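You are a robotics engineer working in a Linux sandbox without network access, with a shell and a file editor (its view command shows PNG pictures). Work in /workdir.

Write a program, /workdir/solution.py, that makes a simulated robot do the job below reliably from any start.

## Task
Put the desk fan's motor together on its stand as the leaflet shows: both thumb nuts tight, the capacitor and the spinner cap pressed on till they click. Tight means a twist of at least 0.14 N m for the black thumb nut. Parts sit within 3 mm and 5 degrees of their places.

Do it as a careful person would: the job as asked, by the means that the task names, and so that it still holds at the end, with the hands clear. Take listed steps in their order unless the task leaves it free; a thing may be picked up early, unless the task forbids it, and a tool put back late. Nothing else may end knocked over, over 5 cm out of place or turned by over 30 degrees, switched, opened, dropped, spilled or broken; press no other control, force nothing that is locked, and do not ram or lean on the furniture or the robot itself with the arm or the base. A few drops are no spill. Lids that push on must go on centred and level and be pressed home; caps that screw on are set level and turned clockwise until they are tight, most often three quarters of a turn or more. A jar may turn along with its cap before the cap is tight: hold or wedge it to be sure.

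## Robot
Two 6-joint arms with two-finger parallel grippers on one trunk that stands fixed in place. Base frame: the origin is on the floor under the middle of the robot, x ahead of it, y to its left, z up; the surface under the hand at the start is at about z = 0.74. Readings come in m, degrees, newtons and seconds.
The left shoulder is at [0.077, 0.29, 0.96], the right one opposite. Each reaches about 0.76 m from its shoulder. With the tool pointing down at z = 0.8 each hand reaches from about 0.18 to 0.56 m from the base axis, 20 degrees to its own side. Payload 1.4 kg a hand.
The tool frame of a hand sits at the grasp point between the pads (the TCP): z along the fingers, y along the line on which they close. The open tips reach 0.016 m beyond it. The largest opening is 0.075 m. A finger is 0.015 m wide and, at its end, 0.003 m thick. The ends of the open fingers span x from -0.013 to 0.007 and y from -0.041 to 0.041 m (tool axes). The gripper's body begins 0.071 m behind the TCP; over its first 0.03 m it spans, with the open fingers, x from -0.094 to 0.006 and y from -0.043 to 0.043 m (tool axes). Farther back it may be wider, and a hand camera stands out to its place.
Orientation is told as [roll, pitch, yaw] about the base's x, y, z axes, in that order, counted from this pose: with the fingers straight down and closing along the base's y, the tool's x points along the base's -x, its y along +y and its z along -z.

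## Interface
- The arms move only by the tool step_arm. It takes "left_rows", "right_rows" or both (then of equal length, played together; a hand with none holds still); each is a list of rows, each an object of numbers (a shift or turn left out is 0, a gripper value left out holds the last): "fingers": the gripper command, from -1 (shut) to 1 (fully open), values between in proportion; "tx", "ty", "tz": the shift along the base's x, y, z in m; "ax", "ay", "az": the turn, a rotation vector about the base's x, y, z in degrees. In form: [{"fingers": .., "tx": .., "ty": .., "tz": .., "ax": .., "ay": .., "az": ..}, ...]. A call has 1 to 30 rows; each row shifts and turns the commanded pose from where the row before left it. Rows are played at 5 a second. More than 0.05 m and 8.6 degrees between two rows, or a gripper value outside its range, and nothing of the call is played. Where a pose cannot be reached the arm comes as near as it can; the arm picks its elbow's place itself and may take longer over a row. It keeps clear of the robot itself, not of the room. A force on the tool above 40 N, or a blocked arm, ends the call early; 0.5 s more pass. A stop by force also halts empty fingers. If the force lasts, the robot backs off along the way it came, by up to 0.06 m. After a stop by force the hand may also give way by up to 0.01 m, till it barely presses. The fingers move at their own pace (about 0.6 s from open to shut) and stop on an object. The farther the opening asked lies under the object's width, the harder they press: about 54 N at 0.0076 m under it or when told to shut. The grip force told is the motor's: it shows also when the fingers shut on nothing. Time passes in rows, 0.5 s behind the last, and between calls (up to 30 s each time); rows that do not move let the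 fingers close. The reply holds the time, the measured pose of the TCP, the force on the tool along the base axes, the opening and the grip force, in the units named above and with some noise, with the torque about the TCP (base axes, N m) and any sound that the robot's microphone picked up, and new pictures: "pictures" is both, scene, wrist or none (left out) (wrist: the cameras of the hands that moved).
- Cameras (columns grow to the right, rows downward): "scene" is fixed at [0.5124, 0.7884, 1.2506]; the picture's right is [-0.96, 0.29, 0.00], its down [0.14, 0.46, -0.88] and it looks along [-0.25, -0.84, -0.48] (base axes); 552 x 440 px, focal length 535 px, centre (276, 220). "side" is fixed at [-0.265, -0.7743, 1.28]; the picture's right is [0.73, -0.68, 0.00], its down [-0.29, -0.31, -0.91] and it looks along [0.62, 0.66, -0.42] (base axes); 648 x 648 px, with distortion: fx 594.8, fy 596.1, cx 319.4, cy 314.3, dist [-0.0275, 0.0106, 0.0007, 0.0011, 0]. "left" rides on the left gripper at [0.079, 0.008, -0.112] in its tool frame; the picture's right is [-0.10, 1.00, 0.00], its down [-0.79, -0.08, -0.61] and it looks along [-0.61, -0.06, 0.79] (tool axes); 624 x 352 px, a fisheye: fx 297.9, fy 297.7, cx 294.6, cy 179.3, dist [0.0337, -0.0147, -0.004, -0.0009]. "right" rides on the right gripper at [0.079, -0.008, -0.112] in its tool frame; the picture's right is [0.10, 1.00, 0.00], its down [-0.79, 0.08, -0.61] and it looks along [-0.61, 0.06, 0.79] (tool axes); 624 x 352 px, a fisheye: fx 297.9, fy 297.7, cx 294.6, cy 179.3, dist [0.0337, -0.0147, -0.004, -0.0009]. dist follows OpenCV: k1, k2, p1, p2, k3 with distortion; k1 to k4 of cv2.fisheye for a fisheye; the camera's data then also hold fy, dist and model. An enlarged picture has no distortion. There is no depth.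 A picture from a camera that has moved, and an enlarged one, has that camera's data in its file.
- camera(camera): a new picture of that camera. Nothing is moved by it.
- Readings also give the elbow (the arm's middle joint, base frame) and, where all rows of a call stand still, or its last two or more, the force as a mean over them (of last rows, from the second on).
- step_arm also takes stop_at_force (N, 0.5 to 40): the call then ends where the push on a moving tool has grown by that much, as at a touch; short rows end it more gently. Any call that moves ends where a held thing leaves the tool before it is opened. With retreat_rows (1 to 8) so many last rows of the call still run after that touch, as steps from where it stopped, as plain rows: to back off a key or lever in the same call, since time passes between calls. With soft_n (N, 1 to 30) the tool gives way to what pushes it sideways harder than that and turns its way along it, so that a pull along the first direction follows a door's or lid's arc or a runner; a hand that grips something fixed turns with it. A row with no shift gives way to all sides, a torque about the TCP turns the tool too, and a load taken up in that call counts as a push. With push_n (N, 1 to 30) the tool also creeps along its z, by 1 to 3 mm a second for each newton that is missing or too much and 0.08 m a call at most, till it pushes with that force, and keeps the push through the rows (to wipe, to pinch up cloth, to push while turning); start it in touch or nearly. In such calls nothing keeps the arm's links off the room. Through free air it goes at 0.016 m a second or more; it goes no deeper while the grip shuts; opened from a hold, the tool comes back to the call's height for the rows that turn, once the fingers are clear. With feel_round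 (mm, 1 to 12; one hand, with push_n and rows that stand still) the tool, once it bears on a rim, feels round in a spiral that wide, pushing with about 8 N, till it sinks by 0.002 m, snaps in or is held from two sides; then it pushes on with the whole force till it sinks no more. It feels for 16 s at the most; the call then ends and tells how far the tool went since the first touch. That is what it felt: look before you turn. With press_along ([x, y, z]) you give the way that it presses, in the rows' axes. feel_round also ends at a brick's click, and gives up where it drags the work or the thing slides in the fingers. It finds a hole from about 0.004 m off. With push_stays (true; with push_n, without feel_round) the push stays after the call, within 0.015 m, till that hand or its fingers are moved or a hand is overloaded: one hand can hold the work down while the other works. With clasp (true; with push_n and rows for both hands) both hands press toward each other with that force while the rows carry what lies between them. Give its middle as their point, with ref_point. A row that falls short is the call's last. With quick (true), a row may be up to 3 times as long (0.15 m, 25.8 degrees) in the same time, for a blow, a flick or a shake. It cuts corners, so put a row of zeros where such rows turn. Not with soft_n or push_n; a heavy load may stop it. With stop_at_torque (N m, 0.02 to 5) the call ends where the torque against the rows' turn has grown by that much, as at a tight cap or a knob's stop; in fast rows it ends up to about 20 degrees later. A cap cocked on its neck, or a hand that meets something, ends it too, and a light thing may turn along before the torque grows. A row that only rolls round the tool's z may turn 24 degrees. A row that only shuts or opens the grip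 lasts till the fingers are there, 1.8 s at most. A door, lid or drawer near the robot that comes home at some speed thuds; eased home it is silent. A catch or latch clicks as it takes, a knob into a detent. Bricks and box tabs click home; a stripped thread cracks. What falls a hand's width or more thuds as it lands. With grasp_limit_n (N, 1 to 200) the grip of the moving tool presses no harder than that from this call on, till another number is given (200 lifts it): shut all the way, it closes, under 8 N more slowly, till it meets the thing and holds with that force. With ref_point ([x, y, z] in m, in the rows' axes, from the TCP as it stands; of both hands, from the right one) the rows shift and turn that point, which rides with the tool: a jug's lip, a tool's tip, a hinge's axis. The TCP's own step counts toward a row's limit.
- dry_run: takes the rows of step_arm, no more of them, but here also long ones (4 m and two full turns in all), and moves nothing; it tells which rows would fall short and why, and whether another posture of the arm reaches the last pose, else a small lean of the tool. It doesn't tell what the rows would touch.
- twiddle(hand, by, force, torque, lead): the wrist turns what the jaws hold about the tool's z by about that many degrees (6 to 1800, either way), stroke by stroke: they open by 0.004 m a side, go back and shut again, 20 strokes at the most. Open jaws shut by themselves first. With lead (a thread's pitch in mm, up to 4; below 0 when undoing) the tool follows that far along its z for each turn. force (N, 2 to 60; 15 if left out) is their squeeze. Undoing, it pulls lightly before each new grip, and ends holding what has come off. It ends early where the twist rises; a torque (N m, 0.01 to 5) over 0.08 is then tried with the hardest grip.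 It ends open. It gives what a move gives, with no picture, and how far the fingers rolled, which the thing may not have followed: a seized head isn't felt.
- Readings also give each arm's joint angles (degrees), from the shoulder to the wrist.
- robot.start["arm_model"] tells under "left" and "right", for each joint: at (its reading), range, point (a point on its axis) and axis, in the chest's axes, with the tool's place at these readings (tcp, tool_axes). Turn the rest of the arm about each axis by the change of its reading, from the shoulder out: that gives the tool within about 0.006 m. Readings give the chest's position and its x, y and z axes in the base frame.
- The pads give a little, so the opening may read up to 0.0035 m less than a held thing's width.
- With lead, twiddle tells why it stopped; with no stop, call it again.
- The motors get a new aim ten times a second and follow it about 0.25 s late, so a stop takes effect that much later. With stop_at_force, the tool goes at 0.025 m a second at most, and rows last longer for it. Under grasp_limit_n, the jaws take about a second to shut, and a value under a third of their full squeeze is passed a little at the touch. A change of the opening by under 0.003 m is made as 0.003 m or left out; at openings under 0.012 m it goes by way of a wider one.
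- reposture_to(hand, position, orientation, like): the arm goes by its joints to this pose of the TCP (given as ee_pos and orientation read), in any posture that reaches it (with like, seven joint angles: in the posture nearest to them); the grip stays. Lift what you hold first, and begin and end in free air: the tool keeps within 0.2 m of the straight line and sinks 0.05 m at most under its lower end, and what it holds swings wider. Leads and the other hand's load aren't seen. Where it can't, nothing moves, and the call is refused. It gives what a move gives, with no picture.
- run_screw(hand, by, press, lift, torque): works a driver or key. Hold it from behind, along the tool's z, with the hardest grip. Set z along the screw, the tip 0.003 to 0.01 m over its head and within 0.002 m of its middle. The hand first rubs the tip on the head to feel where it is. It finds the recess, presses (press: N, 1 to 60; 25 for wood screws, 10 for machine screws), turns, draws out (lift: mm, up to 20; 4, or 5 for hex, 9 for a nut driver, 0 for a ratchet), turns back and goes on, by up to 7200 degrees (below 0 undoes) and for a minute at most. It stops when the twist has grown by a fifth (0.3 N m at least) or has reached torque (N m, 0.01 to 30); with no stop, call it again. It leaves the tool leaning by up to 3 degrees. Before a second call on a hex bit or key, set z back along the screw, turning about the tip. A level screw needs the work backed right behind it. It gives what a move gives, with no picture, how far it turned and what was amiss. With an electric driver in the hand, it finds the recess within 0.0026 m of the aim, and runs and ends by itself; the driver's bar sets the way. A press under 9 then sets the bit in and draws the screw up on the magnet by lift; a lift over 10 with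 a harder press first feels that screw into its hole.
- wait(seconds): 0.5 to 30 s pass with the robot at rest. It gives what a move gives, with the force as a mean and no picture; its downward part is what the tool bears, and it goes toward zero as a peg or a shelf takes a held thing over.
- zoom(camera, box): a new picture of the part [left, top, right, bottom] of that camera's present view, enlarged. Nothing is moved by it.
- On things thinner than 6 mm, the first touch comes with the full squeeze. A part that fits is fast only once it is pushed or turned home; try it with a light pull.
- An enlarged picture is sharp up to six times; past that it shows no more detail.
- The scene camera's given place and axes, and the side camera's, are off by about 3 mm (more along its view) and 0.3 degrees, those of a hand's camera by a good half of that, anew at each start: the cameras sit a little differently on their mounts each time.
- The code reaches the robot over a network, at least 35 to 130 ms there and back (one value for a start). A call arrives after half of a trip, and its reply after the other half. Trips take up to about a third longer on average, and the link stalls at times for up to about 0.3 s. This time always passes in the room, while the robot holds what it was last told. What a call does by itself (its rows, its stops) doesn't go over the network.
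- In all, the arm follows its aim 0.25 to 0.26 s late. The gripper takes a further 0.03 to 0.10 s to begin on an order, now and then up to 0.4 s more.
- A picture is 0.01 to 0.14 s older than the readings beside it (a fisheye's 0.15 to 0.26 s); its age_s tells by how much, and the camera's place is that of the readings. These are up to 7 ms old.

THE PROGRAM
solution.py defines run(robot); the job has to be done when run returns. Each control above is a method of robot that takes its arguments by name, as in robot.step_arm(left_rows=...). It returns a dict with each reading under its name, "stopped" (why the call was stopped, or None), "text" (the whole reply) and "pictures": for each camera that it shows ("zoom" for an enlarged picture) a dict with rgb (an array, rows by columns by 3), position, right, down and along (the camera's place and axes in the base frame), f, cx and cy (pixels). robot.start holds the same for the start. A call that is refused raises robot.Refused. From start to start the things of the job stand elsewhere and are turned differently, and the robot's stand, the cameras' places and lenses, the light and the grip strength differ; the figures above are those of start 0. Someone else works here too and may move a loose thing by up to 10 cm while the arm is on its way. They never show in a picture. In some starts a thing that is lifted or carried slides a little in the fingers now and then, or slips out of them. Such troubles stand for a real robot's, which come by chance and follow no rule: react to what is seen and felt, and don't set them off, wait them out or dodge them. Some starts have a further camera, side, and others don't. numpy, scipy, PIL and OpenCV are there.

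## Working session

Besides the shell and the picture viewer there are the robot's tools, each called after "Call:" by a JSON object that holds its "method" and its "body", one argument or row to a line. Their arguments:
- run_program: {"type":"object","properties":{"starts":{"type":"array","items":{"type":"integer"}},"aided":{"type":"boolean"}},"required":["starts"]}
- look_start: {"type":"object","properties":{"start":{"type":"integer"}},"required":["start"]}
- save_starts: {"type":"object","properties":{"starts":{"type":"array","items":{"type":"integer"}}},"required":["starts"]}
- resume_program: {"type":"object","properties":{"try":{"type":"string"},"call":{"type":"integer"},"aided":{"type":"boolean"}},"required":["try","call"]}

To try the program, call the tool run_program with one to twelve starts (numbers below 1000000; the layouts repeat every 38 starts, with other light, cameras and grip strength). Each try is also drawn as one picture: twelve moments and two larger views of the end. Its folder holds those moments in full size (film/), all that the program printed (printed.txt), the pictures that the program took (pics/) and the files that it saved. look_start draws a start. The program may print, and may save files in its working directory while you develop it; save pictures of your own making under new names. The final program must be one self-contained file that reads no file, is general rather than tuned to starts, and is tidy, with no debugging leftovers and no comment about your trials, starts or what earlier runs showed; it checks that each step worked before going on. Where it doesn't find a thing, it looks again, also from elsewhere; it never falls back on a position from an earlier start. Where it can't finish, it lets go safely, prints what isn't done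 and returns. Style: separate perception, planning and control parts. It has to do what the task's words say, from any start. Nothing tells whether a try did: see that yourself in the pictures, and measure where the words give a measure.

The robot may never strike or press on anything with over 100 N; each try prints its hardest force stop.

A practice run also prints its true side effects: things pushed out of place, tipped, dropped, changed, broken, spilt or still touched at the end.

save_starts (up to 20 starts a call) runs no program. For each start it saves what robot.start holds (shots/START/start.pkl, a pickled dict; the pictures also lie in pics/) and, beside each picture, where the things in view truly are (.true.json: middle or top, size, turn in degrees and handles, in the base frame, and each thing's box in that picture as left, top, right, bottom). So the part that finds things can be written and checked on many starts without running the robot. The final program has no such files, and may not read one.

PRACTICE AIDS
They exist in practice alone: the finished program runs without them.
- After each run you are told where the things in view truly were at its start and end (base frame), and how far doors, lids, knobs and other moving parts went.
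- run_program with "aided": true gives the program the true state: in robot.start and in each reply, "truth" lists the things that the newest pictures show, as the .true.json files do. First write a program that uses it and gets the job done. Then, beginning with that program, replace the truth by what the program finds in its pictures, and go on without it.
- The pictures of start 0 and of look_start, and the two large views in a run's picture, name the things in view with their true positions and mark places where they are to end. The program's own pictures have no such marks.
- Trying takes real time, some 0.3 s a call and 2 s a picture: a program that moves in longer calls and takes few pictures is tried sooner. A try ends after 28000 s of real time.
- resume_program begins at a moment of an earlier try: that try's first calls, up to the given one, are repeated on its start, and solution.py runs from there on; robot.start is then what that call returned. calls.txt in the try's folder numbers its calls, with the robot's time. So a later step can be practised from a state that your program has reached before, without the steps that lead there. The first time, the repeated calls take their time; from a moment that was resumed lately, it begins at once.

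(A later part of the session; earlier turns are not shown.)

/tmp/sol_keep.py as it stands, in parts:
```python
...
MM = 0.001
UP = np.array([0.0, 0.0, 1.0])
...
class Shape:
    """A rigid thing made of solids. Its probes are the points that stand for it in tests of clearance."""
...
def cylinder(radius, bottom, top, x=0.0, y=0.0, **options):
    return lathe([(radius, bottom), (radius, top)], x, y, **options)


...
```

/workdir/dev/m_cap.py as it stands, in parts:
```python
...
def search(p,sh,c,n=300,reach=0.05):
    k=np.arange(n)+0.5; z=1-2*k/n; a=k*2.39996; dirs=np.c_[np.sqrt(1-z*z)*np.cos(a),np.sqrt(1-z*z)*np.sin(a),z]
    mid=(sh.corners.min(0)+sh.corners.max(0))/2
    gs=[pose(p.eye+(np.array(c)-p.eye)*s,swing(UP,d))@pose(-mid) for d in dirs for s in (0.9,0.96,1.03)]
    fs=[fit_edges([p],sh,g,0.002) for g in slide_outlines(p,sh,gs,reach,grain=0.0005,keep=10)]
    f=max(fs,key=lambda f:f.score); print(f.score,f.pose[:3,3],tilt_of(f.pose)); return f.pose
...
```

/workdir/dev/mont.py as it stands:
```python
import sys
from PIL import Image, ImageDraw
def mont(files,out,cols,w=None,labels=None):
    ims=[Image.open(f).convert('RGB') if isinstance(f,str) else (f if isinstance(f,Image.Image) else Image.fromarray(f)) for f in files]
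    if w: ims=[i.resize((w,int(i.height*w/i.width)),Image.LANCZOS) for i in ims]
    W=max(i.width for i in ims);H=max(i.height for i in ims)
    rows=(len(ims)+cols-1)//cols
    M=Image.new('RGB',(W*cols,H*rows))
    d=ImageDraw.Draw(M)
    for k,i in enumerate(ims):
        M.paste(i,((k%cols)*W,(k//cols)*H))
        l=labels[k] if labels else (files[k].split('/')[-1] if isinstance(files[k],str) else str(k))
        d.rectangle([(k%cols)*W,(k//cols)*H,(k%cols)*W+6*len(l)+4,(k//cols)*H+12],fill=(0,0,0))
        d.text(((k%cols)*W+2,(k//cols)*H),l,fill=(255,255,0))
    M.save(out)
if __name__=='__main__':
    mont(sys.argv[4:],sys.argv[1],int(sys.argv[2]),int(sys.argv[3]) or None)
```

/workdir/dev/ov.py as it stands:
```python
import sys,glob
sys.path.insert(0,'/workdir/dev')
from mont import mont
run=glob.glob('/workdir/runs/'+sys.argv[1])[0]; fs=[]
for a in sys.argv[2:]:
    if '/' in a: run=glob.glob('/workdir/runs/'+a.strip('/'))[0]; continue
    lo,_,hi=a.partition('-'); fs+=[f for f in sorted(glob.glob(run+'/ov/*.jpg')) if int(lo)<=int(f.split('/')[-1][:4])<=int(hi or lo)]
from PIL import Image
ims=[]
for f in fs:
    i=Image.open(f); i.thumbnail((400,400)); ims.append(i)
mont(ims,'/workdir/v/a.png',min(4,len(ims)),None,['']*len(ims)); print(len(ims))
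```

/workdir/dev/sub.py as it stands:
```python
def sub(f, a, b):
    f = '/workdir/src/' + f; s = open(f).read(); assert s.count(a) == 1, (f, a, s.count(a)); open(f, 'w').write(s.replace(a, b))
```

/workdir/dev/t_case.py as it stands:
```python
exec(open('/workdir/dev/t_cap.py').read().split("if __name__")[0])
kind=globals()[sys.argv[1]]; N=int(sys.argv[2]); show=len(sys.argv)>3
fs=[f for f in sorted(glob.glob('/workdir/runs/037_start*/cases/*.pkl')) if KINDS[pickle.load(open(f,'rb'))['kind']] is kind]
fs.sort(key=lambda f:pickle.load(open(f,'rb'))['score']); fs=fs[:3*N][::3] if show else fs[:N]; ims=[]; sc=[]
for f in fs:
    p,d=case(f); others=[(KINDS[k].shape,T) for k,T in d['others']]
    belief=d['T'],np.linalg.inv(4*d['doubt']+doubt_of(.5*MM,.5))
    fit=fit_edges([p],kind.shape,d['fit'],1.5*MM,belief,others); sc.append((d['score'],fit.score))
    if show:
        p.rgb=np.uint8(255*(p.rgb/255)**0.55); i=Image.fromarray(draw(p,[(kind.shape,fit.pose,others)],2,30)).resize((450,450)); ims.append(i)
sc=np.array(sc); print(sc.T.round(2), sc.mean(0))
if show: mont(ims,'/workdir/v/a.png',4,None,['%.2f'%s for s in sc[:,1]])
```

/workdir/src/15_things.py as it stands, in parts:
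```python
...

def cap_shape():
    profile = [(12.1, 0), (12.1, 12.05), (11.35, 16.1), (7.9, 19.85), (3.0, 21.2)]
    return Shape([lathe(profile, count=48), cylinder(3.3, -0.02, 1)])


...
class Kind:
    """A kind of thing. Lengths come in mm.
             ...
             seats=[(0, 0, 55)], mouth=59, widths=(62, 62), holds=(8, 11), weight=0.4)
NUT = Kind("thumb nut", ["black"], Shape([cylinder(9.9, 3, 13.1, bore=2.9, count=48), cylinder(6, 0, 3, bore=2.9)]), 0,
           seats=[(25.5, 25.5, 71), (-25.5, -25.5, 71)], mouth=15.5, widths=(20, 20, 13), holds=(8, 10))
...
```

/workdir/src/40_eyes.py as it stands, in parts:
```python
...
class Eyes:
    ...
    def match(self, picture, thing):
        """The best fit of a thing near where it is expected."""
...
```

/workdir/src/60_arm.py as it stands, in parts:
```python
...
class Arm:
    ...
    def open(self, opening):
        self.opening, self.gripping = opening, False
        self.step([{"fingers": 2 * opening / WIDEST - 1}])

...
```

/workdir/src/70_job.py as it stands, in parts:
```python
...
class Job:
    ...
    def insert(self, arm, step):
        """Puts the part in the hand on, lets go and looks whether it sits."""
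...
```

View /workdir/v/a.png

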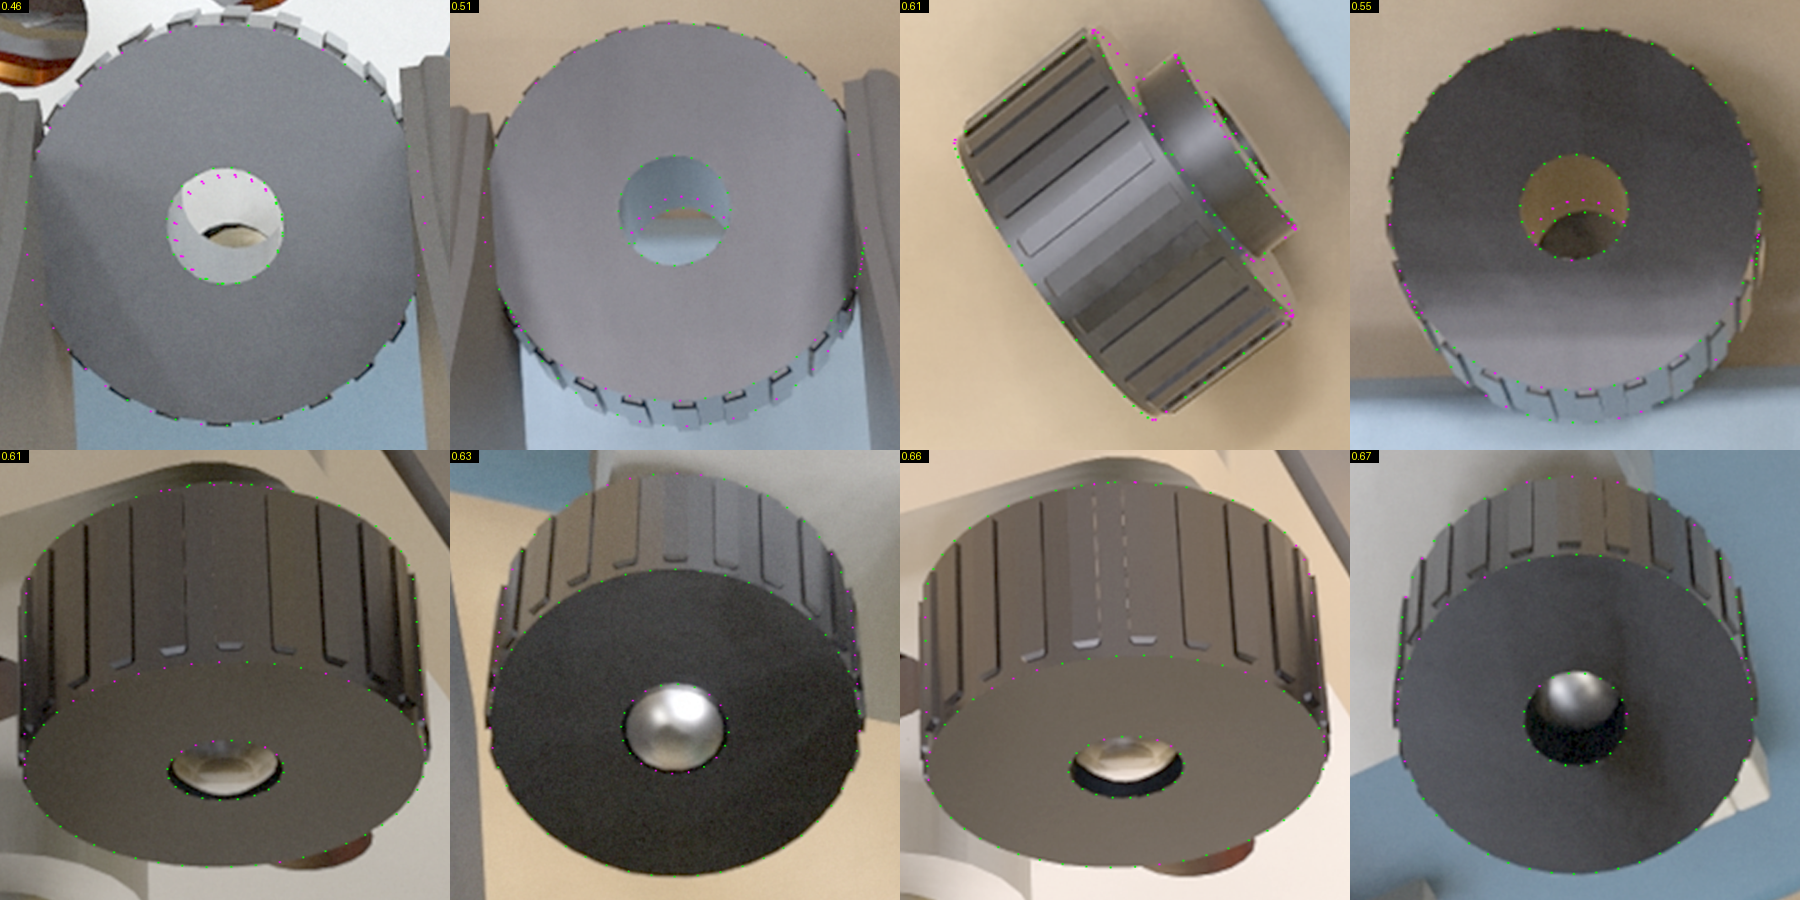

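```bash
cd /workdir/dev && cat > /tmp/e3.py <<'EOF'
import sys; sys.path.insert(0,'/workdir/dev')
from sub import sub
sub('15_things.py', """def cap_shape():""", """def nut_shape():
    solids = [cylinder(9.9, 3, 13.1, bore=2.9, count=48), cylinder(6, 0, 3, bore=2.9)]
    for solid in solids:
        solid.edges[np.linalg.norm(solid.edges[:, :3] - 3 * MM * UP, axis=1) < 3.2 * MM, 12] = 0
    return Shape(solids)


def cap_shape():""")
sub('15_things.py', """NUT = Kind("thumb nut", ["black"], Shape([cylinder(9.9, 3, 13.1, bore=2.9, count=48), cylinder(6, 0, 3, bore=2.9)]), 0,""",
 """NUT = Kind("thumb nut", ["black"], nut_shape(), 0,""")
EOF
python3 /tmp/e3.py; python3 t_case.py NUT 12; cd ..; grep -h -E "OFFSET fan|match (fan|rotor)|MOUNT 8|RECOVER" runs/037_start0/dev.txt | awk -F'[][ ]' '$2>740' | cut -c1-175 | head -70
```

```text
[[0.47 0.49 0.51 0.51 0.52 0.52 0.52 0.54 0.54 0.56 0.58 0.58]
 [0.46 0.46 0.54 0.58 0.49 0.4  0.61 0.58 0.59 0.61 0.57 0.66]] [0.5285 0.5465]
[770 1453] MOUNT 8 fan blade
[773 1460] match fan blade score 0.84 share 0.99 inn [-0.09  0.63 -0.03  0.06 -0.06  0.03] sd [1.5  1.39 1.27 2.02 2.02 2.01] chi 0 t 1.0
[776 1469] match fan blade score 0.87 share 0.96 inn [-0.14 -0.69  0.28 -0.09  0.03 -0.06] sd [0.8  0.68 0.49 0.23 0.24 0.25] chi 1 t 0.3
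[781 1475] match fan blade score 0.81 share 0.83 inn [-0.13  0.34 -0.21  0.    0.08  0.05] sd [1.24 0.93 1.   2.04 2.59 1.53] chi 0 t 1.1
[783 1481] match fan blade score 0.82 share 0.83 inn [ 0.03  0.   -0.09  0.04  0.05  0.08] sd [0.59 0.65 0.66 1.15 1.06 0.34] chi 0 t 1.3
[785 1481] OFFSET fan blade after look None [-0.55 -0.4  49.35] mouth 36 tilt 0.28 spin 0.09 goal [-0.11 -0.11]
[787 1486] OFFSET fan blade before sink [-1.17 -0.34 37.79] mouth 36 tilt 0.23 spin 0.06 goal [0.22 0.27]
[788 1487] OFFSET fan blade before stir [ 0.49 -0.88 36.56] mouth 36 tilt 0.36 spin -0.07 goal [-0.68 -0.82]
[789 1493] OFFSET fan blade after stir None [ 0.3  -2.27 37.74] mouth 36 tilt 0.56 spin -0.00 goal [-1.83 -0.03]
[789 1493] OFFSET fan blade after sink False [ 0.3  -2.27 37.74] mouth 36 tilt 0.56 spin -0.00 goal [-1.83 -0.03]
[791 1496] OFFSET fan blade before sink [-0.42 -0.71 39.43] mouth 36 tilt 0.07 spin 0.09 goal [-0.3  -0.16]
[793 1498] OFFSET fan blade before stir [-0.26 -0.72 35.49] mouth 36 tilt 0.27 spin -0.03 goal [-0.28 -0.22]
[794 1504] OFFSET fan blade after stir None [ 0.58 -2.87 35.95] mouth 36 tilt 0.67 spin 0.23 goal [-2.38 -0.09]
[794 1504] OFFSET fan blade after sink False [ 0.58 -2.87 35.95] mouth 36 tilt 0.67 spin 0.23 goal [-2.38 -0.09]
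[796 1505] match fan blade score 0.79 share 0.82 inn [ 0.64  0.64  0.04 -0.02 -0.07  4.05] sd [0.59 0.64 0.65 1.14 1.05 0.33] chi 126 t 1.5
[798 1505] OFFSET fan blade after look None [ 1.11 -2.18 42.93] mouth 36 tilt 0.35 spin 3.38 goal [-2.07 -1.09]
[803 1513] OFFSET fan blade before sink [ 0.42 -1.03 38.71] mouth 36 tilt 0.22 spin -0.14 goal [-0.85 -0.75]
[804 1514] OFFSET fan blade before stir [-0.67 -0.95 36.16] mouth 36 tilt 0.06 spin -0.15 goal [-0.41  0.12]
[805 1521] OFFSET fan blade after stir None [-1.15 -0.22 36.04] mouth 36 tilt 0.13 spin 0.16 goal [0.44 0.37]
[805 1521] OFFSET fan blade after sink False [-1.15 -0.22 36.04] mouth 36 tilt 0.13 spin 0.16 goal [0.44 0.37]
[808 1524] OFFSET fan blade before sink [-1.04 -0.52 39.28] mouth 36 tilt 0.10 spin 0.04 goal [0.04 0.3 ]
[809 1525] OFFSET fan blade before stir [-2.09 -0.37 36.19] mouth 36 tilt 0.09 spin -0.14 goal [0.62 1.17]
[810 1532] OFFSET fan blade after stir None [-0.74  0.12 35.72] mouth 36 tilt 0.22 spin 0.06 goal [ 0.64 -0.1 ]
[810 1532] OFFSET fan blade after sink False [-0.74  0.12 35.72] mouth 36 tilt 0.22 spin 0.06 goal [ 0.64 -0.1 ]
[812 1533] match fan blade score 0.81 share 0.80 inn [-0.02  0.09 -0.03  0.07  0.19  1.05] sd [0.62 0.61 0.65 1.08 1.11 0.33] chi 8 t 1.5
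[814 1533] OFFSET fan blade after look None [-3.16 -1.32 42.48] mouth 36 tilt 0.24 spin 0.62 goal [0.03 2.52]
[816 1538] OFFSET fan blade before sink [-1.25 -0.01 38.73] mouth 36 tilt 0.22 spin 0.00 goal [0.53 0.36]
[818 1540] OFFSET fan blade before stir [-2.36  0.2  35.66] mouth 36 tilt 0.10 spin -0.03 goal [1.22 1.22]
[819 1546] OFFSET fan blade after stir None [-2.03 -1.05 36.49] mouth 36 tilt 0.41 spin -0.22 goal [0.19 1.54]
[819 1546] OFFSET fan blade after sink False [-2.03 -1.05 36.49] mouth 36 tilt 0.41 spin -0.22 goal [0.19 1.54]
[823 1551] OFFSET fan blade before sink [-0.94 -0.56 39.12] mouth 36 tilt 0.14 spin 0.10 goal [0.1  0.23]
[825 1553] OFFSET fan blade before stir [-1.69  0.38 35.66] mouth 36 tilt 0.23 spin 0.27 goal [1.05 0.54]
[826 1559] OFFSET fan blade after stir None [-1.34 -0.86 35.65] mouth 36 tilt 0.20 spin 0.11 goal [-0.03  0.63]
[826 1559] OFFSET fan blade after sink False [-1.34 -0.86 35.65] mouth 36 tilt 0.20 spin 0.11 goal [-0.03  0.63]
[828 1560] match fan blade score 0.82 share 0.80 inn [ 0.05  0.09 -0.    0.07  0.02  0.67] sd [0.63 0.6  0.65 1.07 1.13 0.33] chi 3 t 1.5
[830 1560] OFFSET fan blade after look None [-0.88 -0.51 42.99] mouth 36 tilt 0.33 spin 0.53 goal [-0.07  0.01]
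[834 1567] OFFSET fan blade before sink [-0.43 -0.18 40.03] mouth 36 tilt 0.03 spin -0.03 goal [ 0.18 -0.4 ]
[836 1569] OFFSET fan blade before stir [-0.96  0.   35.31] mouth 36 tilt 0.08 spin -0.07 goal [0.59 0.06]
[837 1576] OFFSET fan blade after stir None [-1.45 -3.01 36.58] mouth 36 tilt 0.47 spin -0.28 goal [-1.9   1.84]
[837 1576] OFFSET fan blade after sink False [-1.45 -3.01 36.58] mouth 36 tilt 0.47 spin -0.28 goal [-1.9   1.84]
[840 1579] OFFSET fan blade before sink [-0.78 -0.71 38.21] mouth 36 tilt 0.08 spin -0.30 goal [-0.13  0.16]
[841 1580] OFFSET fan blade before stir [-0.44 -0.98 36.08] mouth 36 tilt 0.27 spin -0.18 goal [-0.44  0.02]
[842 1587] OFFSET fan blade after stir None [ 0.99  0.3  36.15] mouth 36 tilt 0.33 spin 0.25 goal [ 0.04 -1.7 ]
[842 1587] OFFSET fan blade after sink False [ 0.99  0.3  36.15] mouth 36 tilt 0.33 spin 0.25 goal [ 0.04 -1.7 ]
[843 1588] RECOVER Unsure('the fan blade does not go on') insert < mount < persist
[851 1601] MOUNT 8 fan blade
[853 1602] match fan blade score 0.88 share 0.99 inn [-0.12  0.63  0.29 -0.31 -0.17  0.48] sd [3.33 2.72 2.27 5.39 5.39 5.39] chi 0 t 1.1
[856 1610] match fan blade score 0.88 share 0.96 inn [-0.26 -0.28  0.04 -0.01  0.11 -0.02] sd [0.77 0.63 0.44 0.23 0.24 0.24] chi 0 t 0.3
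[861 1616] match fan blade score 0.80 share 0.82 inn [ 0.7   0.15 -0.24  0.09  0.08  4.5 ] sd [1.42 0.66 1.   1.58 2.89 1.53] chi 9 t 1.0
[863 1625] match fan blade score 0.81 share 0.82 inn [ 0.05  0.07 -0.15 -0.01 -0.03  0.19] sd [0.65 0.63 0.66 1.08 1.13 0.34] chi 0 t 1.3
[865 1625] OFFSET fan blade after look None [-0.2  -0.84 49.86] mouth 36 tilt 0.07 spin 0.34 goal [-0.53 -0.31]
[867 1630] OFFSET fan blade before sink [-1.28  0.04 38.07] mouth 36 tilt 0.46 spin 0.10 goal [0.45 0.22]
[868 1631] OFFSET fan blade before stir [-0.78 -0.47 36.65] mouth 36 tilt 0.28 spin -0.21 goal [0.18 0.14]
[869 1637] OFFSET fan blade after stir None [ 1.58  0.61 32.54] mouth 36 tilt 0.08 spin 0.12 goal [ 0.17 -2.49]
[872 1641] OFFSET fan blade after sink True [ 0.71  0.82 -1.33] mouth 36 tilt 0.12 spin -0.30 goal [ 0.44 -0.92]
[877 1644] match fan blade score 0.79 share 0.93 inn [-0.17  1.23 -0.13 -0.03  0.03  0.08] sd [1.37 1.36 1.57 1.51 1.51 1.56] chi 1 t 1.3
[900 1694] match fan blade score 0.78 share 0.57 inn [-0.42 -0.71 -0.1   0.09  0.08  0.13] sd [1.05 1.   0.79 0.75 0.76 3.01] chi 1 t 1.4
```

```bash
cd /workdir && awk -F'[][ ]' '$2>=783 && $2<=800' runs/037_start0/dev.txt | grep -v "^\[.*   step" | cut -c1-200; python3 dev/ov.py 037_start0 783-785 796-798 812-814 863-865
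```

```text
[783 1481] match fan blade score 0.82 share 0.83 inn [ 0.03  0.   -0.09  0.04  0.05  0.08] sd [0.59 0.65 0.66 1.15 1.06 0.34] chi 0 t 1.3
[785 1481] OFFSET fan blade after look None [-0.55 -0.4  49.35] mouth 36 tilt 0.28 spin 0.09 goal [-0.11 -0.11]
[786 1484]      glide [-0.12 -0.1  -9.85] -> [-0.65 -0.33 -1.2  -0.16  0.31  0.09] lag [ 0.19 -0.94  0.3  -0.24  0.27  0.29] 
[787 1486]      glide [0.65 0.33 1.2 ] -> [-0.22 -0.27 -1.71 -0.16  0.17  0.06] lag [ 0.05 -0.93 -0.12 -0.05  0.21  0.27] 
[787 1486] OFFSET fan blade before sink [-1.17 -0.34 37.79] mouth 36 tilt 0.23 spin 0.06 goal [0.22 0.27]
[788 1487]      glide [ 0.22  0.28 -4.  ] -> [ 0.68  0.81  2.78  0.27 -0.24 -0.07] lag [ 0.07 -0.32  0.84 -0.47  0.05  0.15] 1.0
[788 1487] OFFSET fan blade before stir [ 0.49 -0.88 36.56] mouth 36 tilt 0.36 spin -0.07 goal [-0.68 -0.82]
[789 1493] OFFSET fan blade after stir None [ 0.3  -2.27 37.74] mouth 36 tilt 0.56 spin -0.00 goal [-1.83 -0.03]
[789 1493] OFFSET fan blade after sink False [ 0.3  -2.27 37.74] mouth 36 tilt 0.56 spin -0.00 goal [-1.83 -0.03]
[790 1494]      glide [-1.82 -0.03  6.75] -> [ 1.51 -0.31 -2.06  0.06 -0.02  0.  ] lag [ 0.37  0.42 -0.5   0.58  0.02  0.39] 0.0
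[791 1496]      glide [-1.51  0.32 -2.94] -> [ 0.3   0.16 -0.07  0.06 -0.03  0.09] lag [ 0.2  -0.79  0.29 -0.05  0.01  0.31] 
[791 1496] OFFSET fan blade before sink [-0.42 -0.71 39.43] mouth 36 tilt 0.07 spin 0.09 goal [-0.3  -0.16]
[792 1497]      glide [-0.3  -0.16 -5.43] -> [ 0.44  0.25  1.98  0.28 -0.23  0.16] lag [ 0.18  0.52  0.39 -0.18  0.06  0.39] 1.0
[793 1498]      glide [-0.44 -0.25 -4.  ] -> [ 0.29  0.22  3.52  0.2  -0.17 -0.03] lag [ 0.04  1.15  0.83 -0.65  0.04  0.21] 1.0
[793 1498] OFFSET fan blade before stir [-0.26 -0.72 35.49] mouth 36 tilt 0.27 spin -0.03 goal [-0.28 -0.22]
[794 1504] OFFSET fan blade after stir None [ 0.58 -2.87 35.95] mouth 36 tilt 0.67 spin 0.23 goal [-2.38 -0.09]
[794 1504] OFFSET fan blade after sink False [ 0.58 -2.87 35.95] mouth 36 tilt 0.67 spin 0.23 goal [-2.38 -0.09]
[795 1505]      glide [-2.37 -0.1   8.55] -> [ 1.37  1.31 -1.8   0.13 -0.1  -0.01] lag [ 0.2   0.23 -0.09  0.47 -0.2   0.23] 0.0
[796 1505] match fan blade score 0.79 share 0.82 inn [ 0.64  0.64  0.04 -0.02 -0.07  4.05] sd [0.59 0.64 0.65 1.14 1.05 0.33] chi 126 t 1.5
[798 1505] OFFSET fan blade after look None [ 1.11 -2.18 42.93] mouth 36 tilt 0.35 spin 3.38 goal [-2.07 -1.09]
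[799 1509]      glide [-2.08 -1.08 -3.43] -> [1.13 2.22 1.5  0.19 0.02 0.06] lag [-0.23 -1.18  0.66 -0.49 -0.11  0.24] 
[800 1510]      glide [-1.13 -2.22 -1.5 ] -> [-1.83 -1.88 -2.42 -0.43  0.23  0.03] lag [-0.06 -0.64 -0.13  0.15  0.07 -0.01] 
4
```

View /workdir/v/a.png

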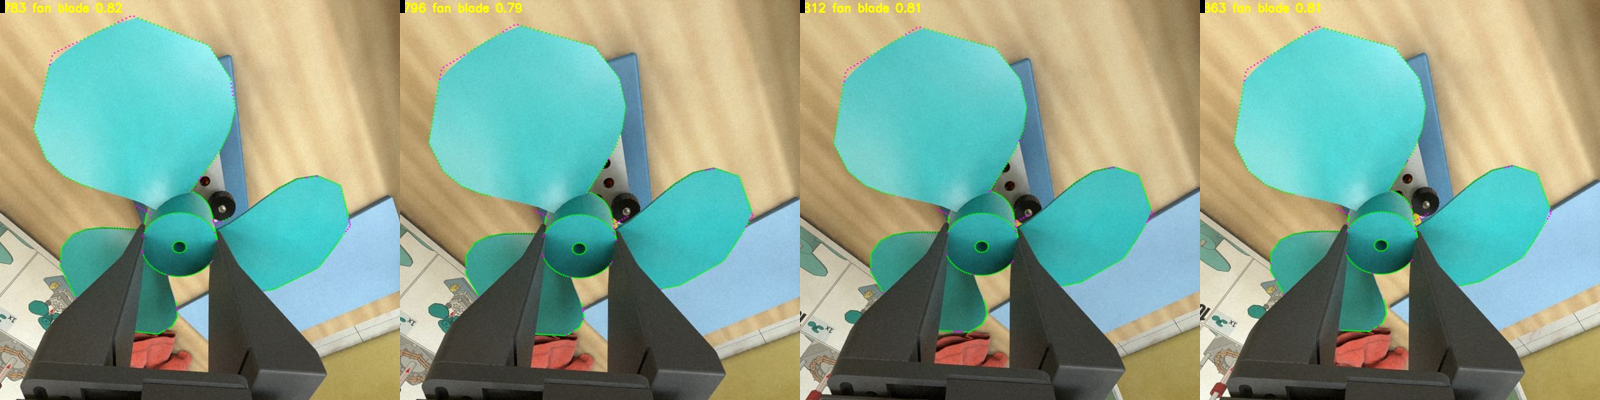

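```bash
cd /workdir && cat > dev/attempts.py <<'EOF'
import re,glob,sys,collections
for f in sorted(glob.glob('/workdir/runs/%s_start*/dev.txt'%sys.argv[1]),key=lambda f:int(f.split('start')[1].split('/')[0])):
    out=[]; cur=None; sim=0
    for l in open(f):
        m=re.match(r'\[(\d+) (\d+)\]',l); sim=int(m[2]) if m else sim
        m=re.search(r'MOUNT (\d) (.*)',l)
        if m and (not out or out[-1][0]!=m[1]): out.append([m[1],m[2].split()[-1][:4]+':'])
        if not out: continue
        if '>take' in l: out[-1][1]+='t'
        if '>insert' in l: out[-1][1]+='i'; seen=False
        if 'match stand' in l: seen=True
        if 'OFFSET' in l:
            if 'after look' in l: out[-1][1]+='' if seen else 'B'; seen=False
            if 'after stir' in l: out[-1][1]+='s'
            if 'after sink False' in l or 'after enter False' in l: out[-1][1]+='x'
        if 'RECOVER' in l: out[-1][1]+='!'
    print(f.split('/')[-2][4:].ljust(9),sim,' '.join(o[1] for o in out))
EOF
python3 dev/attempts.py 037
```

```text
start0    1715 bush:ti!!tti!tisxsxsx stat:t!ti roto:ti coll:ttttt!tttttis shel:tisxsxsxsxsxsxsxs nut:ti nut:ti capa:ti blad:tiBsxsxBsxsxBsxsxBsxsx!tiBs cap:tiB
start1    1418 bush:tisxsxsxsxsxsxsxs stat:ti roto:ti coll:tti shel:tis nut:ti nut:ti capa:ti blad:ti cap:tt!t!ttttt!ti
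start4    1308 bush:tis stat:ti roto:ti coll:ti shel:tissxsxsxss nut:ti nut:ttis capa:ttix blad:tisxsxs cap:t!tti
start8    1824 bush:ti!ti stat:tis roto:tis coll:ti shel:tis nut:ttisxsx nut:ti capa:ttti!ti!ti!ti!ti!tisxxsxxsxxsxxsxxsxxsxxsxx!tisxxsxxsxxsxxsxxsxxsxxsxx!tisxxsxxsxxsxxsxxsxxsxxsxx!ti!tisxxsxxsxxsxxsxxsxxsxxsxx!
start13   1198 bush:tis stat:tisxsxs roto:ti coll:ti shel:tissss nut:tis nut:ti capa:ttiB blad:tis cap:tiB
start18   1214 bush:tttis stat:ti roto:tis coll:ti shel:tis nut:ti nut:tisx capa:ttix blad:tisxs cap:ti
start20   1400 bush:ttti stat:ti roto:ti coll:tisxs shel:tiss nut:tisxsx nut:tti capa:ttti blad:tisxs cap:ti!ti
start22   1412 bush:t!ti stat:ti roto:ti coll:ti shel:ti!i!i!tis nut:ti!i nut:ti capa:tti blad:ti cap:tisx
start23   599 bush:ti!i stat:tti roto:ti coll:tti shel:ttisxsx nut:ti!!!!!!!!!!
start28   772 bush:tti!tisxs stat:t!tis roto:tisx coll:tti!ti shel:tis nut:t!tti!!!!!!!!!
start34   1569 bush:tisxs stat:ti roto:tis coll:ti shel:tissx nut:tis nut:tissxsxsxsxsxssxsxs capa:ti blad:tiBs cap:ttti
start37   1174 bush:ti stat:ti roto:ti coll:tis shel:tis nut:ti nut:ttti capa:tti blad:ti!is cap:ti
```

```bash
cd /workdir && f(){ awk -v a="MOUNT $2 " -v b="DONE $2 " 'index($0,a){p=1} index($0,b){p=0} p' runs/037_start$1/dev.txt | awk '/>insert/{p=1} p' | grep -E "OFFSET|match|SITS" | grep -v -E "after sink False|before sink" | sed -E 's/mouth [0-9]+ //; s/ sd \[.*chi/ chi/; s/OFFSET //' | cut -c1-130; }; f 1 0; echo; f 0 4; echo;  f 34 6
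```

```text
[58 167] match bush score 0.71 share 0.86 inn [-0.05  0.09  0.11 -0.03 -0.12  0.75] chi 0 t 1.1
[59 167] match stand score 0.71 share 0.86 inn [ 0.77  1.18 -1.03 -0.1   0.18  0.19] chi 10 t 0.5
[59 167] bush after look None [ 2.13 -0.04 22.88] tilt 0.53 spin -0.47 goal [-0.94  1.67]
[63 174] bush before stir [1.09 0.32 7.41] tilt 0.35 spin -0.07 goal [-0.77  0.62]
[64 180] bush after stir None [0.56 1.25 7.61] tilt 0.22 spin 0.04 goal [-1.31 -0.31]
[67 183] bush before stir [ 0.17 -0.03  7.39] tilt 0.14 spin 0.01 goal [-0.09  0.1 ]
[68 190] bush after stir None [1.03 0.47 7.92] tilt 0.35 spin -0.20 goal [-0.8   0.59]
[70 191] match bush score 0.71 share 0.86 inn [-0.04 -0.06 -0.07 -0.06  0.13  0.99] chi 0 t 1.3
[71 191] match stand score 0.70 share 0.83 inn [-0.14 -0.25  0.49 -0.09  0.16  0.03] chi 3 t 0.3
[71 191] bush after look None [ 1.97  1.4  14.59] tilt 0.18 spin 0.12 goal [-2.32  0.83]
[74 196] bush before stir [0.61 0.36 7.35] tilt 0.11 spin 0.02 goal [-0.62  0.27]
[75 203] bush after stir None [-0.02 -0.35  7.13] tilt 0.21 spin -0.21 goal [0.26 0.25]
[78 206] bush before stir [-0.89  0.24  7.43] tilt 0.30 spin 0.01 goal [ 0.23 -0.77]
[79 213] bush after stir None [2.28 0.11 7.74] tilt 0.03 spin -0.12 goal [-1.33  1.84]
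[81 214] match bush score 0.67 share 0.86 inn [-0.03  0.01  0.08 -0.16  0.11  0.53] chi 0 t 1.2
[82 214] match stand score 0.70 share 0.82 inn [-0.95 -0.72  0.15 -0.01 -0.02 -0.16] chi 11 t 0.3
[82 214] bush after look None [ 0.48  1.77 14.51] tilt 0.24 spin 0.25 goal [-1.83 -0.5 ]
[86 220] bush before stir [ 2.14 -0.16  7.28] tilt 0.21 spin -0.04 goal [-0.99  1.8 ]
[87 227] bush after stir None [-0.52  1.88  7.28] tilt 0.13 spin 0.36 goal [-1.34 -1.49]
[92 232] bush before stir [-0.02 -0.17  7.45] tilt 0.32 spin 0.07 goal [0.07 0.18]
[93 238] bush after stir None [ 1.4  -0.92  7.47] tilt 0.20 spin -0.09 goal [0.01 1.59]
[95 240] match bush score 0.69 share 0.86 inn [-0.02 -0.01  0.02 -0.06  0.11  0.59] chi 0 t 1.0
[96 240] match stand score 0.70 share 0.84 inn [ 1.06  1.12  0.14  0.02 -0.    0.09] chi 15 t 0.2
[96 240] bush after look None [ 2.58  0.27 14.76] tilt 0.07 spin 0.12 goal [-1.68  1.99]
[99 244] bush before stir [-0.48  0.39  7.04] tilt 0.16 spin 0.34 goal [-0.05 -0.55]
[100 251] bush after stir None [1.32 0.18 7.23] tilt 0.14 spin 0.18 goal [-0.93  0.96]
[104 255] bush before stir [ 0.06 -0.16  7.13] tilt 0.13 spin 0.07 goal [0.05 0.14]
[105 262] bush after stir None [-1.12 -0.05  3.13] tilt 0.30 spin -0.16 goal [ 0.71 -0.79]
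[106 263] bush after sink True [-0.74 -0.38  0.1 ] tilt 0.33 spin 0.15 goal [ 0.58 -0.42]
[110 266] match stand score 0.71 share 0.87 inn [-0.27  0.29  0.04 -0.04  0.13  0.04] chi 1 t 0.3
[111 266] match bush score 0.82 share 0.85 inn [ 0.38  0.16  1.08 -0.27  0.46  0.55] chi 1 t 0.3
[111 266] SITS bush True [0.24 0.35 0.62] tilt 0.5 ['TRUE [0.318, 0.044, 0.766] yaw 180.0 tilt 0 z [0.758, 0.774]']

[422 832] match shell score 0.73 share 1.00 inn [-0.04 -0.01  0.09 -0.07 -0.02  0.  ] chi 0 t 2.0
[423 832] match stand score 0.89 share 0.19 inn [ 0.29 -0.7  -1.17  0.16  0.18 -0.26] chi 5 t 0.5
[424 832] match rotor score 0.71 share 0.16 inn [ 0.68 -0.13  0.67  0.02 -0.38 -0.58] chi 1 t 1.5
[424 832] shell after look None [ 0.36  1.73 75.16] tilt 0.12 spin 0.36 goal [ 1.17 -1.48]
[428 842] shell before stir [ 1.28 -0.43 59.77] tilt 0.56 spin 0.15 goal [-0.99 -1.44]
[429 848] shell after stir None [ 0.23 -0.34 59.9 ] tilt 0.53 spin -0.02 goal [-0.54 -0.5 ]
[436 857] shell before stir [ 1.5  -1.14 30.6 ] tilt 0.83 spin -0.04 goal [-1.5  -1.09]
[437 864] shell after stir None [-0.27 -0.37 31.14] tilt 0.23 spin 0.15 goal [-0.31  0.11]
[439 866] match shell score 0.73 share 1.00 inn [-0.05  0.02  0.01  0.07  0.11 -0.03] chi 0 t 2.0
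[440 866] match stand score 0.85 share 0.21 inn [-0.33  0.7   0.44  0.18  0.03  0.13] chi 3 t 0.3
[441 866] match rotor score 0.64 share 0.16 inn [ 1.57  0.61 -0.03  0.27 -0.86  4.28] chi 6 t 1.7
[441 866] shell after look None [-2.94 -2.21 65.78] tilt 0.09 spin -0.11 goal [-1.29  2.96]
[446 877] shell before stir [-1.49 -1.03 30.51] tilt 1.03 spin -0.10 goal [-0.17  1.47]
[447 883] shell after stir None [-0.71 -1.93 30.93] tilt 0.17 spin -0.19 goal [-1.65  1.08]
[453 892] shell before stir [ 0.69 -1.82 30.55] tilt 1.01 spin -0.00 goal [-1.72 -0.25]
[454 898] shell after stir None [-0.72 -0.24 31.18] tilt 0.49 spin 0.13 goal [0.05 0.37]
[456 900] match shell score 0.74 share 1.00 inn [-0.06  0.03 -0.02  0.12  0.19 -0.02] chi 0 t 2.0
[457 900] match stand score 0.87 share 0.20 inn [-0.36  0.03  0.8   0.13  0.4   0.23] chi 3 t 0.4
[458 900] match rotor score 0.67 share 0.19 inn [-0.3  -0.08  1.    0.05  0.32  1.12] chi 1 t 1.5
[458 900] shell after look None [-1.5  -1.51 66.11] tilt 0.09 spin 0.00 goal [-0.96  1.18]
[462 910] shell before stir [ 1.28 -2.23 30.5 ] tilt 1.45 spin -0.10 goal [-2.05 -0.74]
[463 916] shell after stir None [ 0.01 -1.01 31.58] tilt 0.39 spin -0.02 goal [-0.88  0.03]
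[470 926] shell before stir [ 1.49 -2.68 30.57] tilt 1.48 spin -0.05 goal [-2.53 -0.74]
[471 932] shell after stir None [-0.5  -4.53 31.04] tilt 0.89 spin -0.27 goal [-3.77  1.6 ]
[473 934] match shell score 0.73 share 1.00 inn [-0.04  0.02 -0.02  0.09  0.12 -0.02] chi 0 t 2.1
[474 934] match stand score 0.83 share 0.15 inn [-0.71  0.6  -0.16  0.19  0.04 -0.03] chi 4 t 0.3
[475 934] match rotor score 0.63 share 0.18 inn [ 0.67 -0.03  0.75  0.12 -0.14 -0.51] chi 2 t 1.4
[475 934] shell after look None [-1.79 -2.4  64.92] tilt 0.12 spin 0.36 goal [-1.33  1.58]
[482 948] shell before stir [ 1.15 -2.84 30.55] tilt 1.54 spin -0.13 goal [-2.39 -0.4 ]
[483 954] shell after stir None [-1.3  -3.27 30.84] tilt 0.39 spin -0.19 goal [-2.31  1.93]
[489 963] shell before stir [-0.83 -2.24 30.62] tilt 1.36 spin -0.22 goal [-1.16  0.94]
[490 969] shell after stir None [-0.56  2.08 25.11] tilt 0.52 spin 0.32 goal [ 1.99 -0.57]
[492 972] shell after sink True [-0.61  1.18  0.3 ] tilt 0.58 spin 0.07 goal [1.12 0.03]
[496 975] match stand score 0.84 share 0.34 inn [ 0.24 -0.13  0.15  0.19 -0.1  -0.23] chi 3 t 0.4
[497 975] match shell score 0.82 share 0.88 inn [ 0.36 -0.65  1.29  0.05 -0.21  0.26] chi 2 t 2.2
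[497 975] SITS shell True [-0.45 -0.49  1.13] tilt 0.1 ['TRUE [0.371, -0.008, 0.805] yaw -22.0 tilt 0 z [0.795, 0.816]']

[461 861] match thumb nut score 0.49 share 0.91 inn [-0.01  0.01 -0.38  0.06 -0.46  0.44] chi 0 t 1.2
[462 861] match thumb nut score 0.51 share 1.00 inn [-2.11 -1.71 -1.1  -7.39  8.18 -2.14] chi 14 t 1.1
[463 861] match stand score 0.85 share 0.36 inn [ 0.81  1.77 -0.21  0.18  0.11  0.3 ] chi 5 t 0.5
[463 861] thumb nut after look None [-4.11 -1.23 29.95] tilt 11.15 spin -1.42 goal [0.69 0.02]
[467 870] thumb nut before stir [ 0.25  0.84 13.62] tilt 0.22 spin 0.02 goal [ 0.1 -0.8]
[468 876] thumb nut after stir None [ 1.28  3.96 11.7 ] tilt 0.72 spin -0.04 goal [ 0.5  -3.89]
[469 878] thumb nut before stir [ 0.9   4.02 11.1 ] tilt 0.88 spin 0.01 goal [ 0.83 -3.74]
[470 884] thumb nut after stir None [ 1.87  3.73 11.47] tilt 1.46 spin -0.27 goal [ 0.03 -3.73]
[474 889] thumb nut before stir [-0.07  0.81 13.31] tilt 0.16 spin 0.09 goal [ 0.35 -0.67]
[475 896] thumb nut after stir None [-1.34 -1.72 13.98] tilt 0.36 spin -0.48 goal [0.62 2.  ]
[477 897] match thumb nut score 0.52 share 0.96 inn [-0.03  0.16  4.19  1.15  1.16 -0.78] chi 9 t 1.0
[478 897] match stand score 0.78 share 0.42 inn [-0.49 -0.24  0.48 -0.28 -0.3  -0.04] chi 7 t 0.4
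[478 897] thumb nut after look None [ 3.12  0.58 25.75] tilt 1.26 spin 0.01 goal [-2.67 -1.46]
[481 903] thumb nut before stir [ 0.69  0.05 15.48] tilt 0.27 spin -0.18 goal [-0.51 -0.32]
[482 909] thumb nut after stir None [ 0.17  1.68 15.69] tilt 0.22 spin -0.12 goal [ 0.61 -1.57]
[485 913] thumb nut before stir [ 0.18  0.03 15.35] tilt 0.33 spin 0.02 goal [-0.11 -0.19]
[486 920] thumb nut after stir None [-1.24 -0.32 15.35] tilt 0.60 spin -0.14 goal [1.1  0.65]
[488 921] match thumb nut score 0.47 share 1.00 inn [-0.11 -0.03 -2.84  0.03  0.49 -0.04] chi 4 t 1.0
[489 921] match thumb nut score 0.52 share 0.96 inn [-0.1   0.01  2.    0.49  1.4  -0.37] chi 3 t 1.1
[490 921] match stand score 0.83 share 0.40 inn [ 0.17 -0.05 -0.02  0.27  0.21  0.1 ] chi 5 t 0.3
[490 921] thumb nut after look None [ 1.88  0.96 26.48] tilt 0.55 spin -0.19 goal [-1.43 -1.63]
[493 928] thumb nut before stir [ 1.73  0.26 17.26] tilt 0.95 spin -0.46 goal [-1.22 -0.85]
[494 935] thumb nut after stir None [ 0.85 -1.38 18.07] tilt 0.46 spin -0.31 goal [-1.2   0.89]
[498 939] thumb nut before stir [ 1.55 -0.27 17.21] tilt 0.58 spin -0.28 goal [-1.35 -0.37]
[499 946] thumb nut after stir None [ 0.35  5.39 14.93] tilt 1.35 spin 0.05 goal [ 1.77 -4.72]
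[500 947] thumb nut before stir [ 0.58  5.38 14.61] tilt 1.97 spin -0.28 goal [ 1.7  -4.64]
[501 954] thumb nut after stir None [ 0.85  5.17 14.95] tilt 1.29 spin 0.04 goal [ 1.27 -4.74]
[503 955] match thumb nut score 0.54 share 0.92 inn [ 0.15  0.09 -3.83  0.45 -0.74  0.11] chi 6 t 1.3
[504 955] match stand score 0.84 share 0.41 inn [-0.43 -0.7   0.34  0.16  0.07 -0.02] chi 5 t 0.3
[504 955] thumb nut after look None [ 3.09  1.16 21.3 ] tilt 1.11 spin 0.12 goal [-2.19 -2.04]
[509 963] thumb nut before stir [-0.13 -0.2  15.27] tilt 0.22 spin 0.11 goal [0.09 0.22]
[510 970] thumb nut after stir None [ 0.99  2.85 15.25] tilt 0.66 spin 0.14 goal [ 0.08 -2.96]
[514 974] thumb nut before stir [-0.11 -2.1  15.21] tilt 0.48 spin 0.01 goal [-0.75  1.82]
[515 981] thumb nut after stir None [-2.76 -0.86 11.54] tilt 1.02 spin 0.09 goal [1.93 1.72]
[516 982] thumb nut after sink True [-2.36 -0.12  5.87] tilt 0.82 spin 0.07 goal [1.87 0.98]
[520 986] match stand score 0.79 share 0.47 inn [-0.11  0.18  0.18 -0.24 -0.16 -0.14] chi 4 t 0.4
[521 986] match thumb nut score 0.77 share 0.89 inn [-0.46 -0.56 -0.52  1.07  2.09 -0.01] chi 3 t 1.2
[521 986] SITS thumb nut True [-0.43 -0.49  4.7 ] tilt 2.1 ['TRUE [0.344, -0.023, 0.822] yaw 18.0 tilt 0 z [0.816, 0.829]', 'TRUE 
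[523 994] match stand score 0.70 share 0.43 inn [ 0.11 -0.62  0.35 -0.01  0.47  0.09] chi 9 t 0.4
[524 994] match thumb nut score 0.80 share 0.96 inn [ 0.45  0.15 -0.74 -0.37 -1.46 -0.09] chi 5 t 1.0
[552 1049] match stand score 0.70 share 0.42 inn [0.22 0.28 0.29 0.26 0.21 0.01] chi 5 t 0.4
[553 1049] match thumb nut score 0.77 share 1.00 inn [ 0.41  0.01 -0.09 -0.36 -0.63  0.71] chi 2 t 1.0
[684 1239] match stand score 0.71 share 0.42 inn [-0.06 -0.05  0.52  0.05  0.15  0.02] chi 3 t 0.3
[685 1239] match thumb nut score 0.70 share 1.00 inn [ 0.15  0.11 -1.03  0.05 -0.43 -5.93] chi 2 t 0.9
[716 1291] match stand score 0.80 share 0.43 inn [-0.91 -0.56  0.52  0.13  0.17 -0.07] chi 5 t 0.3
[717 1291] match thumb nut score 0.68 share 0.96 inn [-0.24  0.04 -0.15  0.48 -0.28  2.46] chi 1 t 0.9
```

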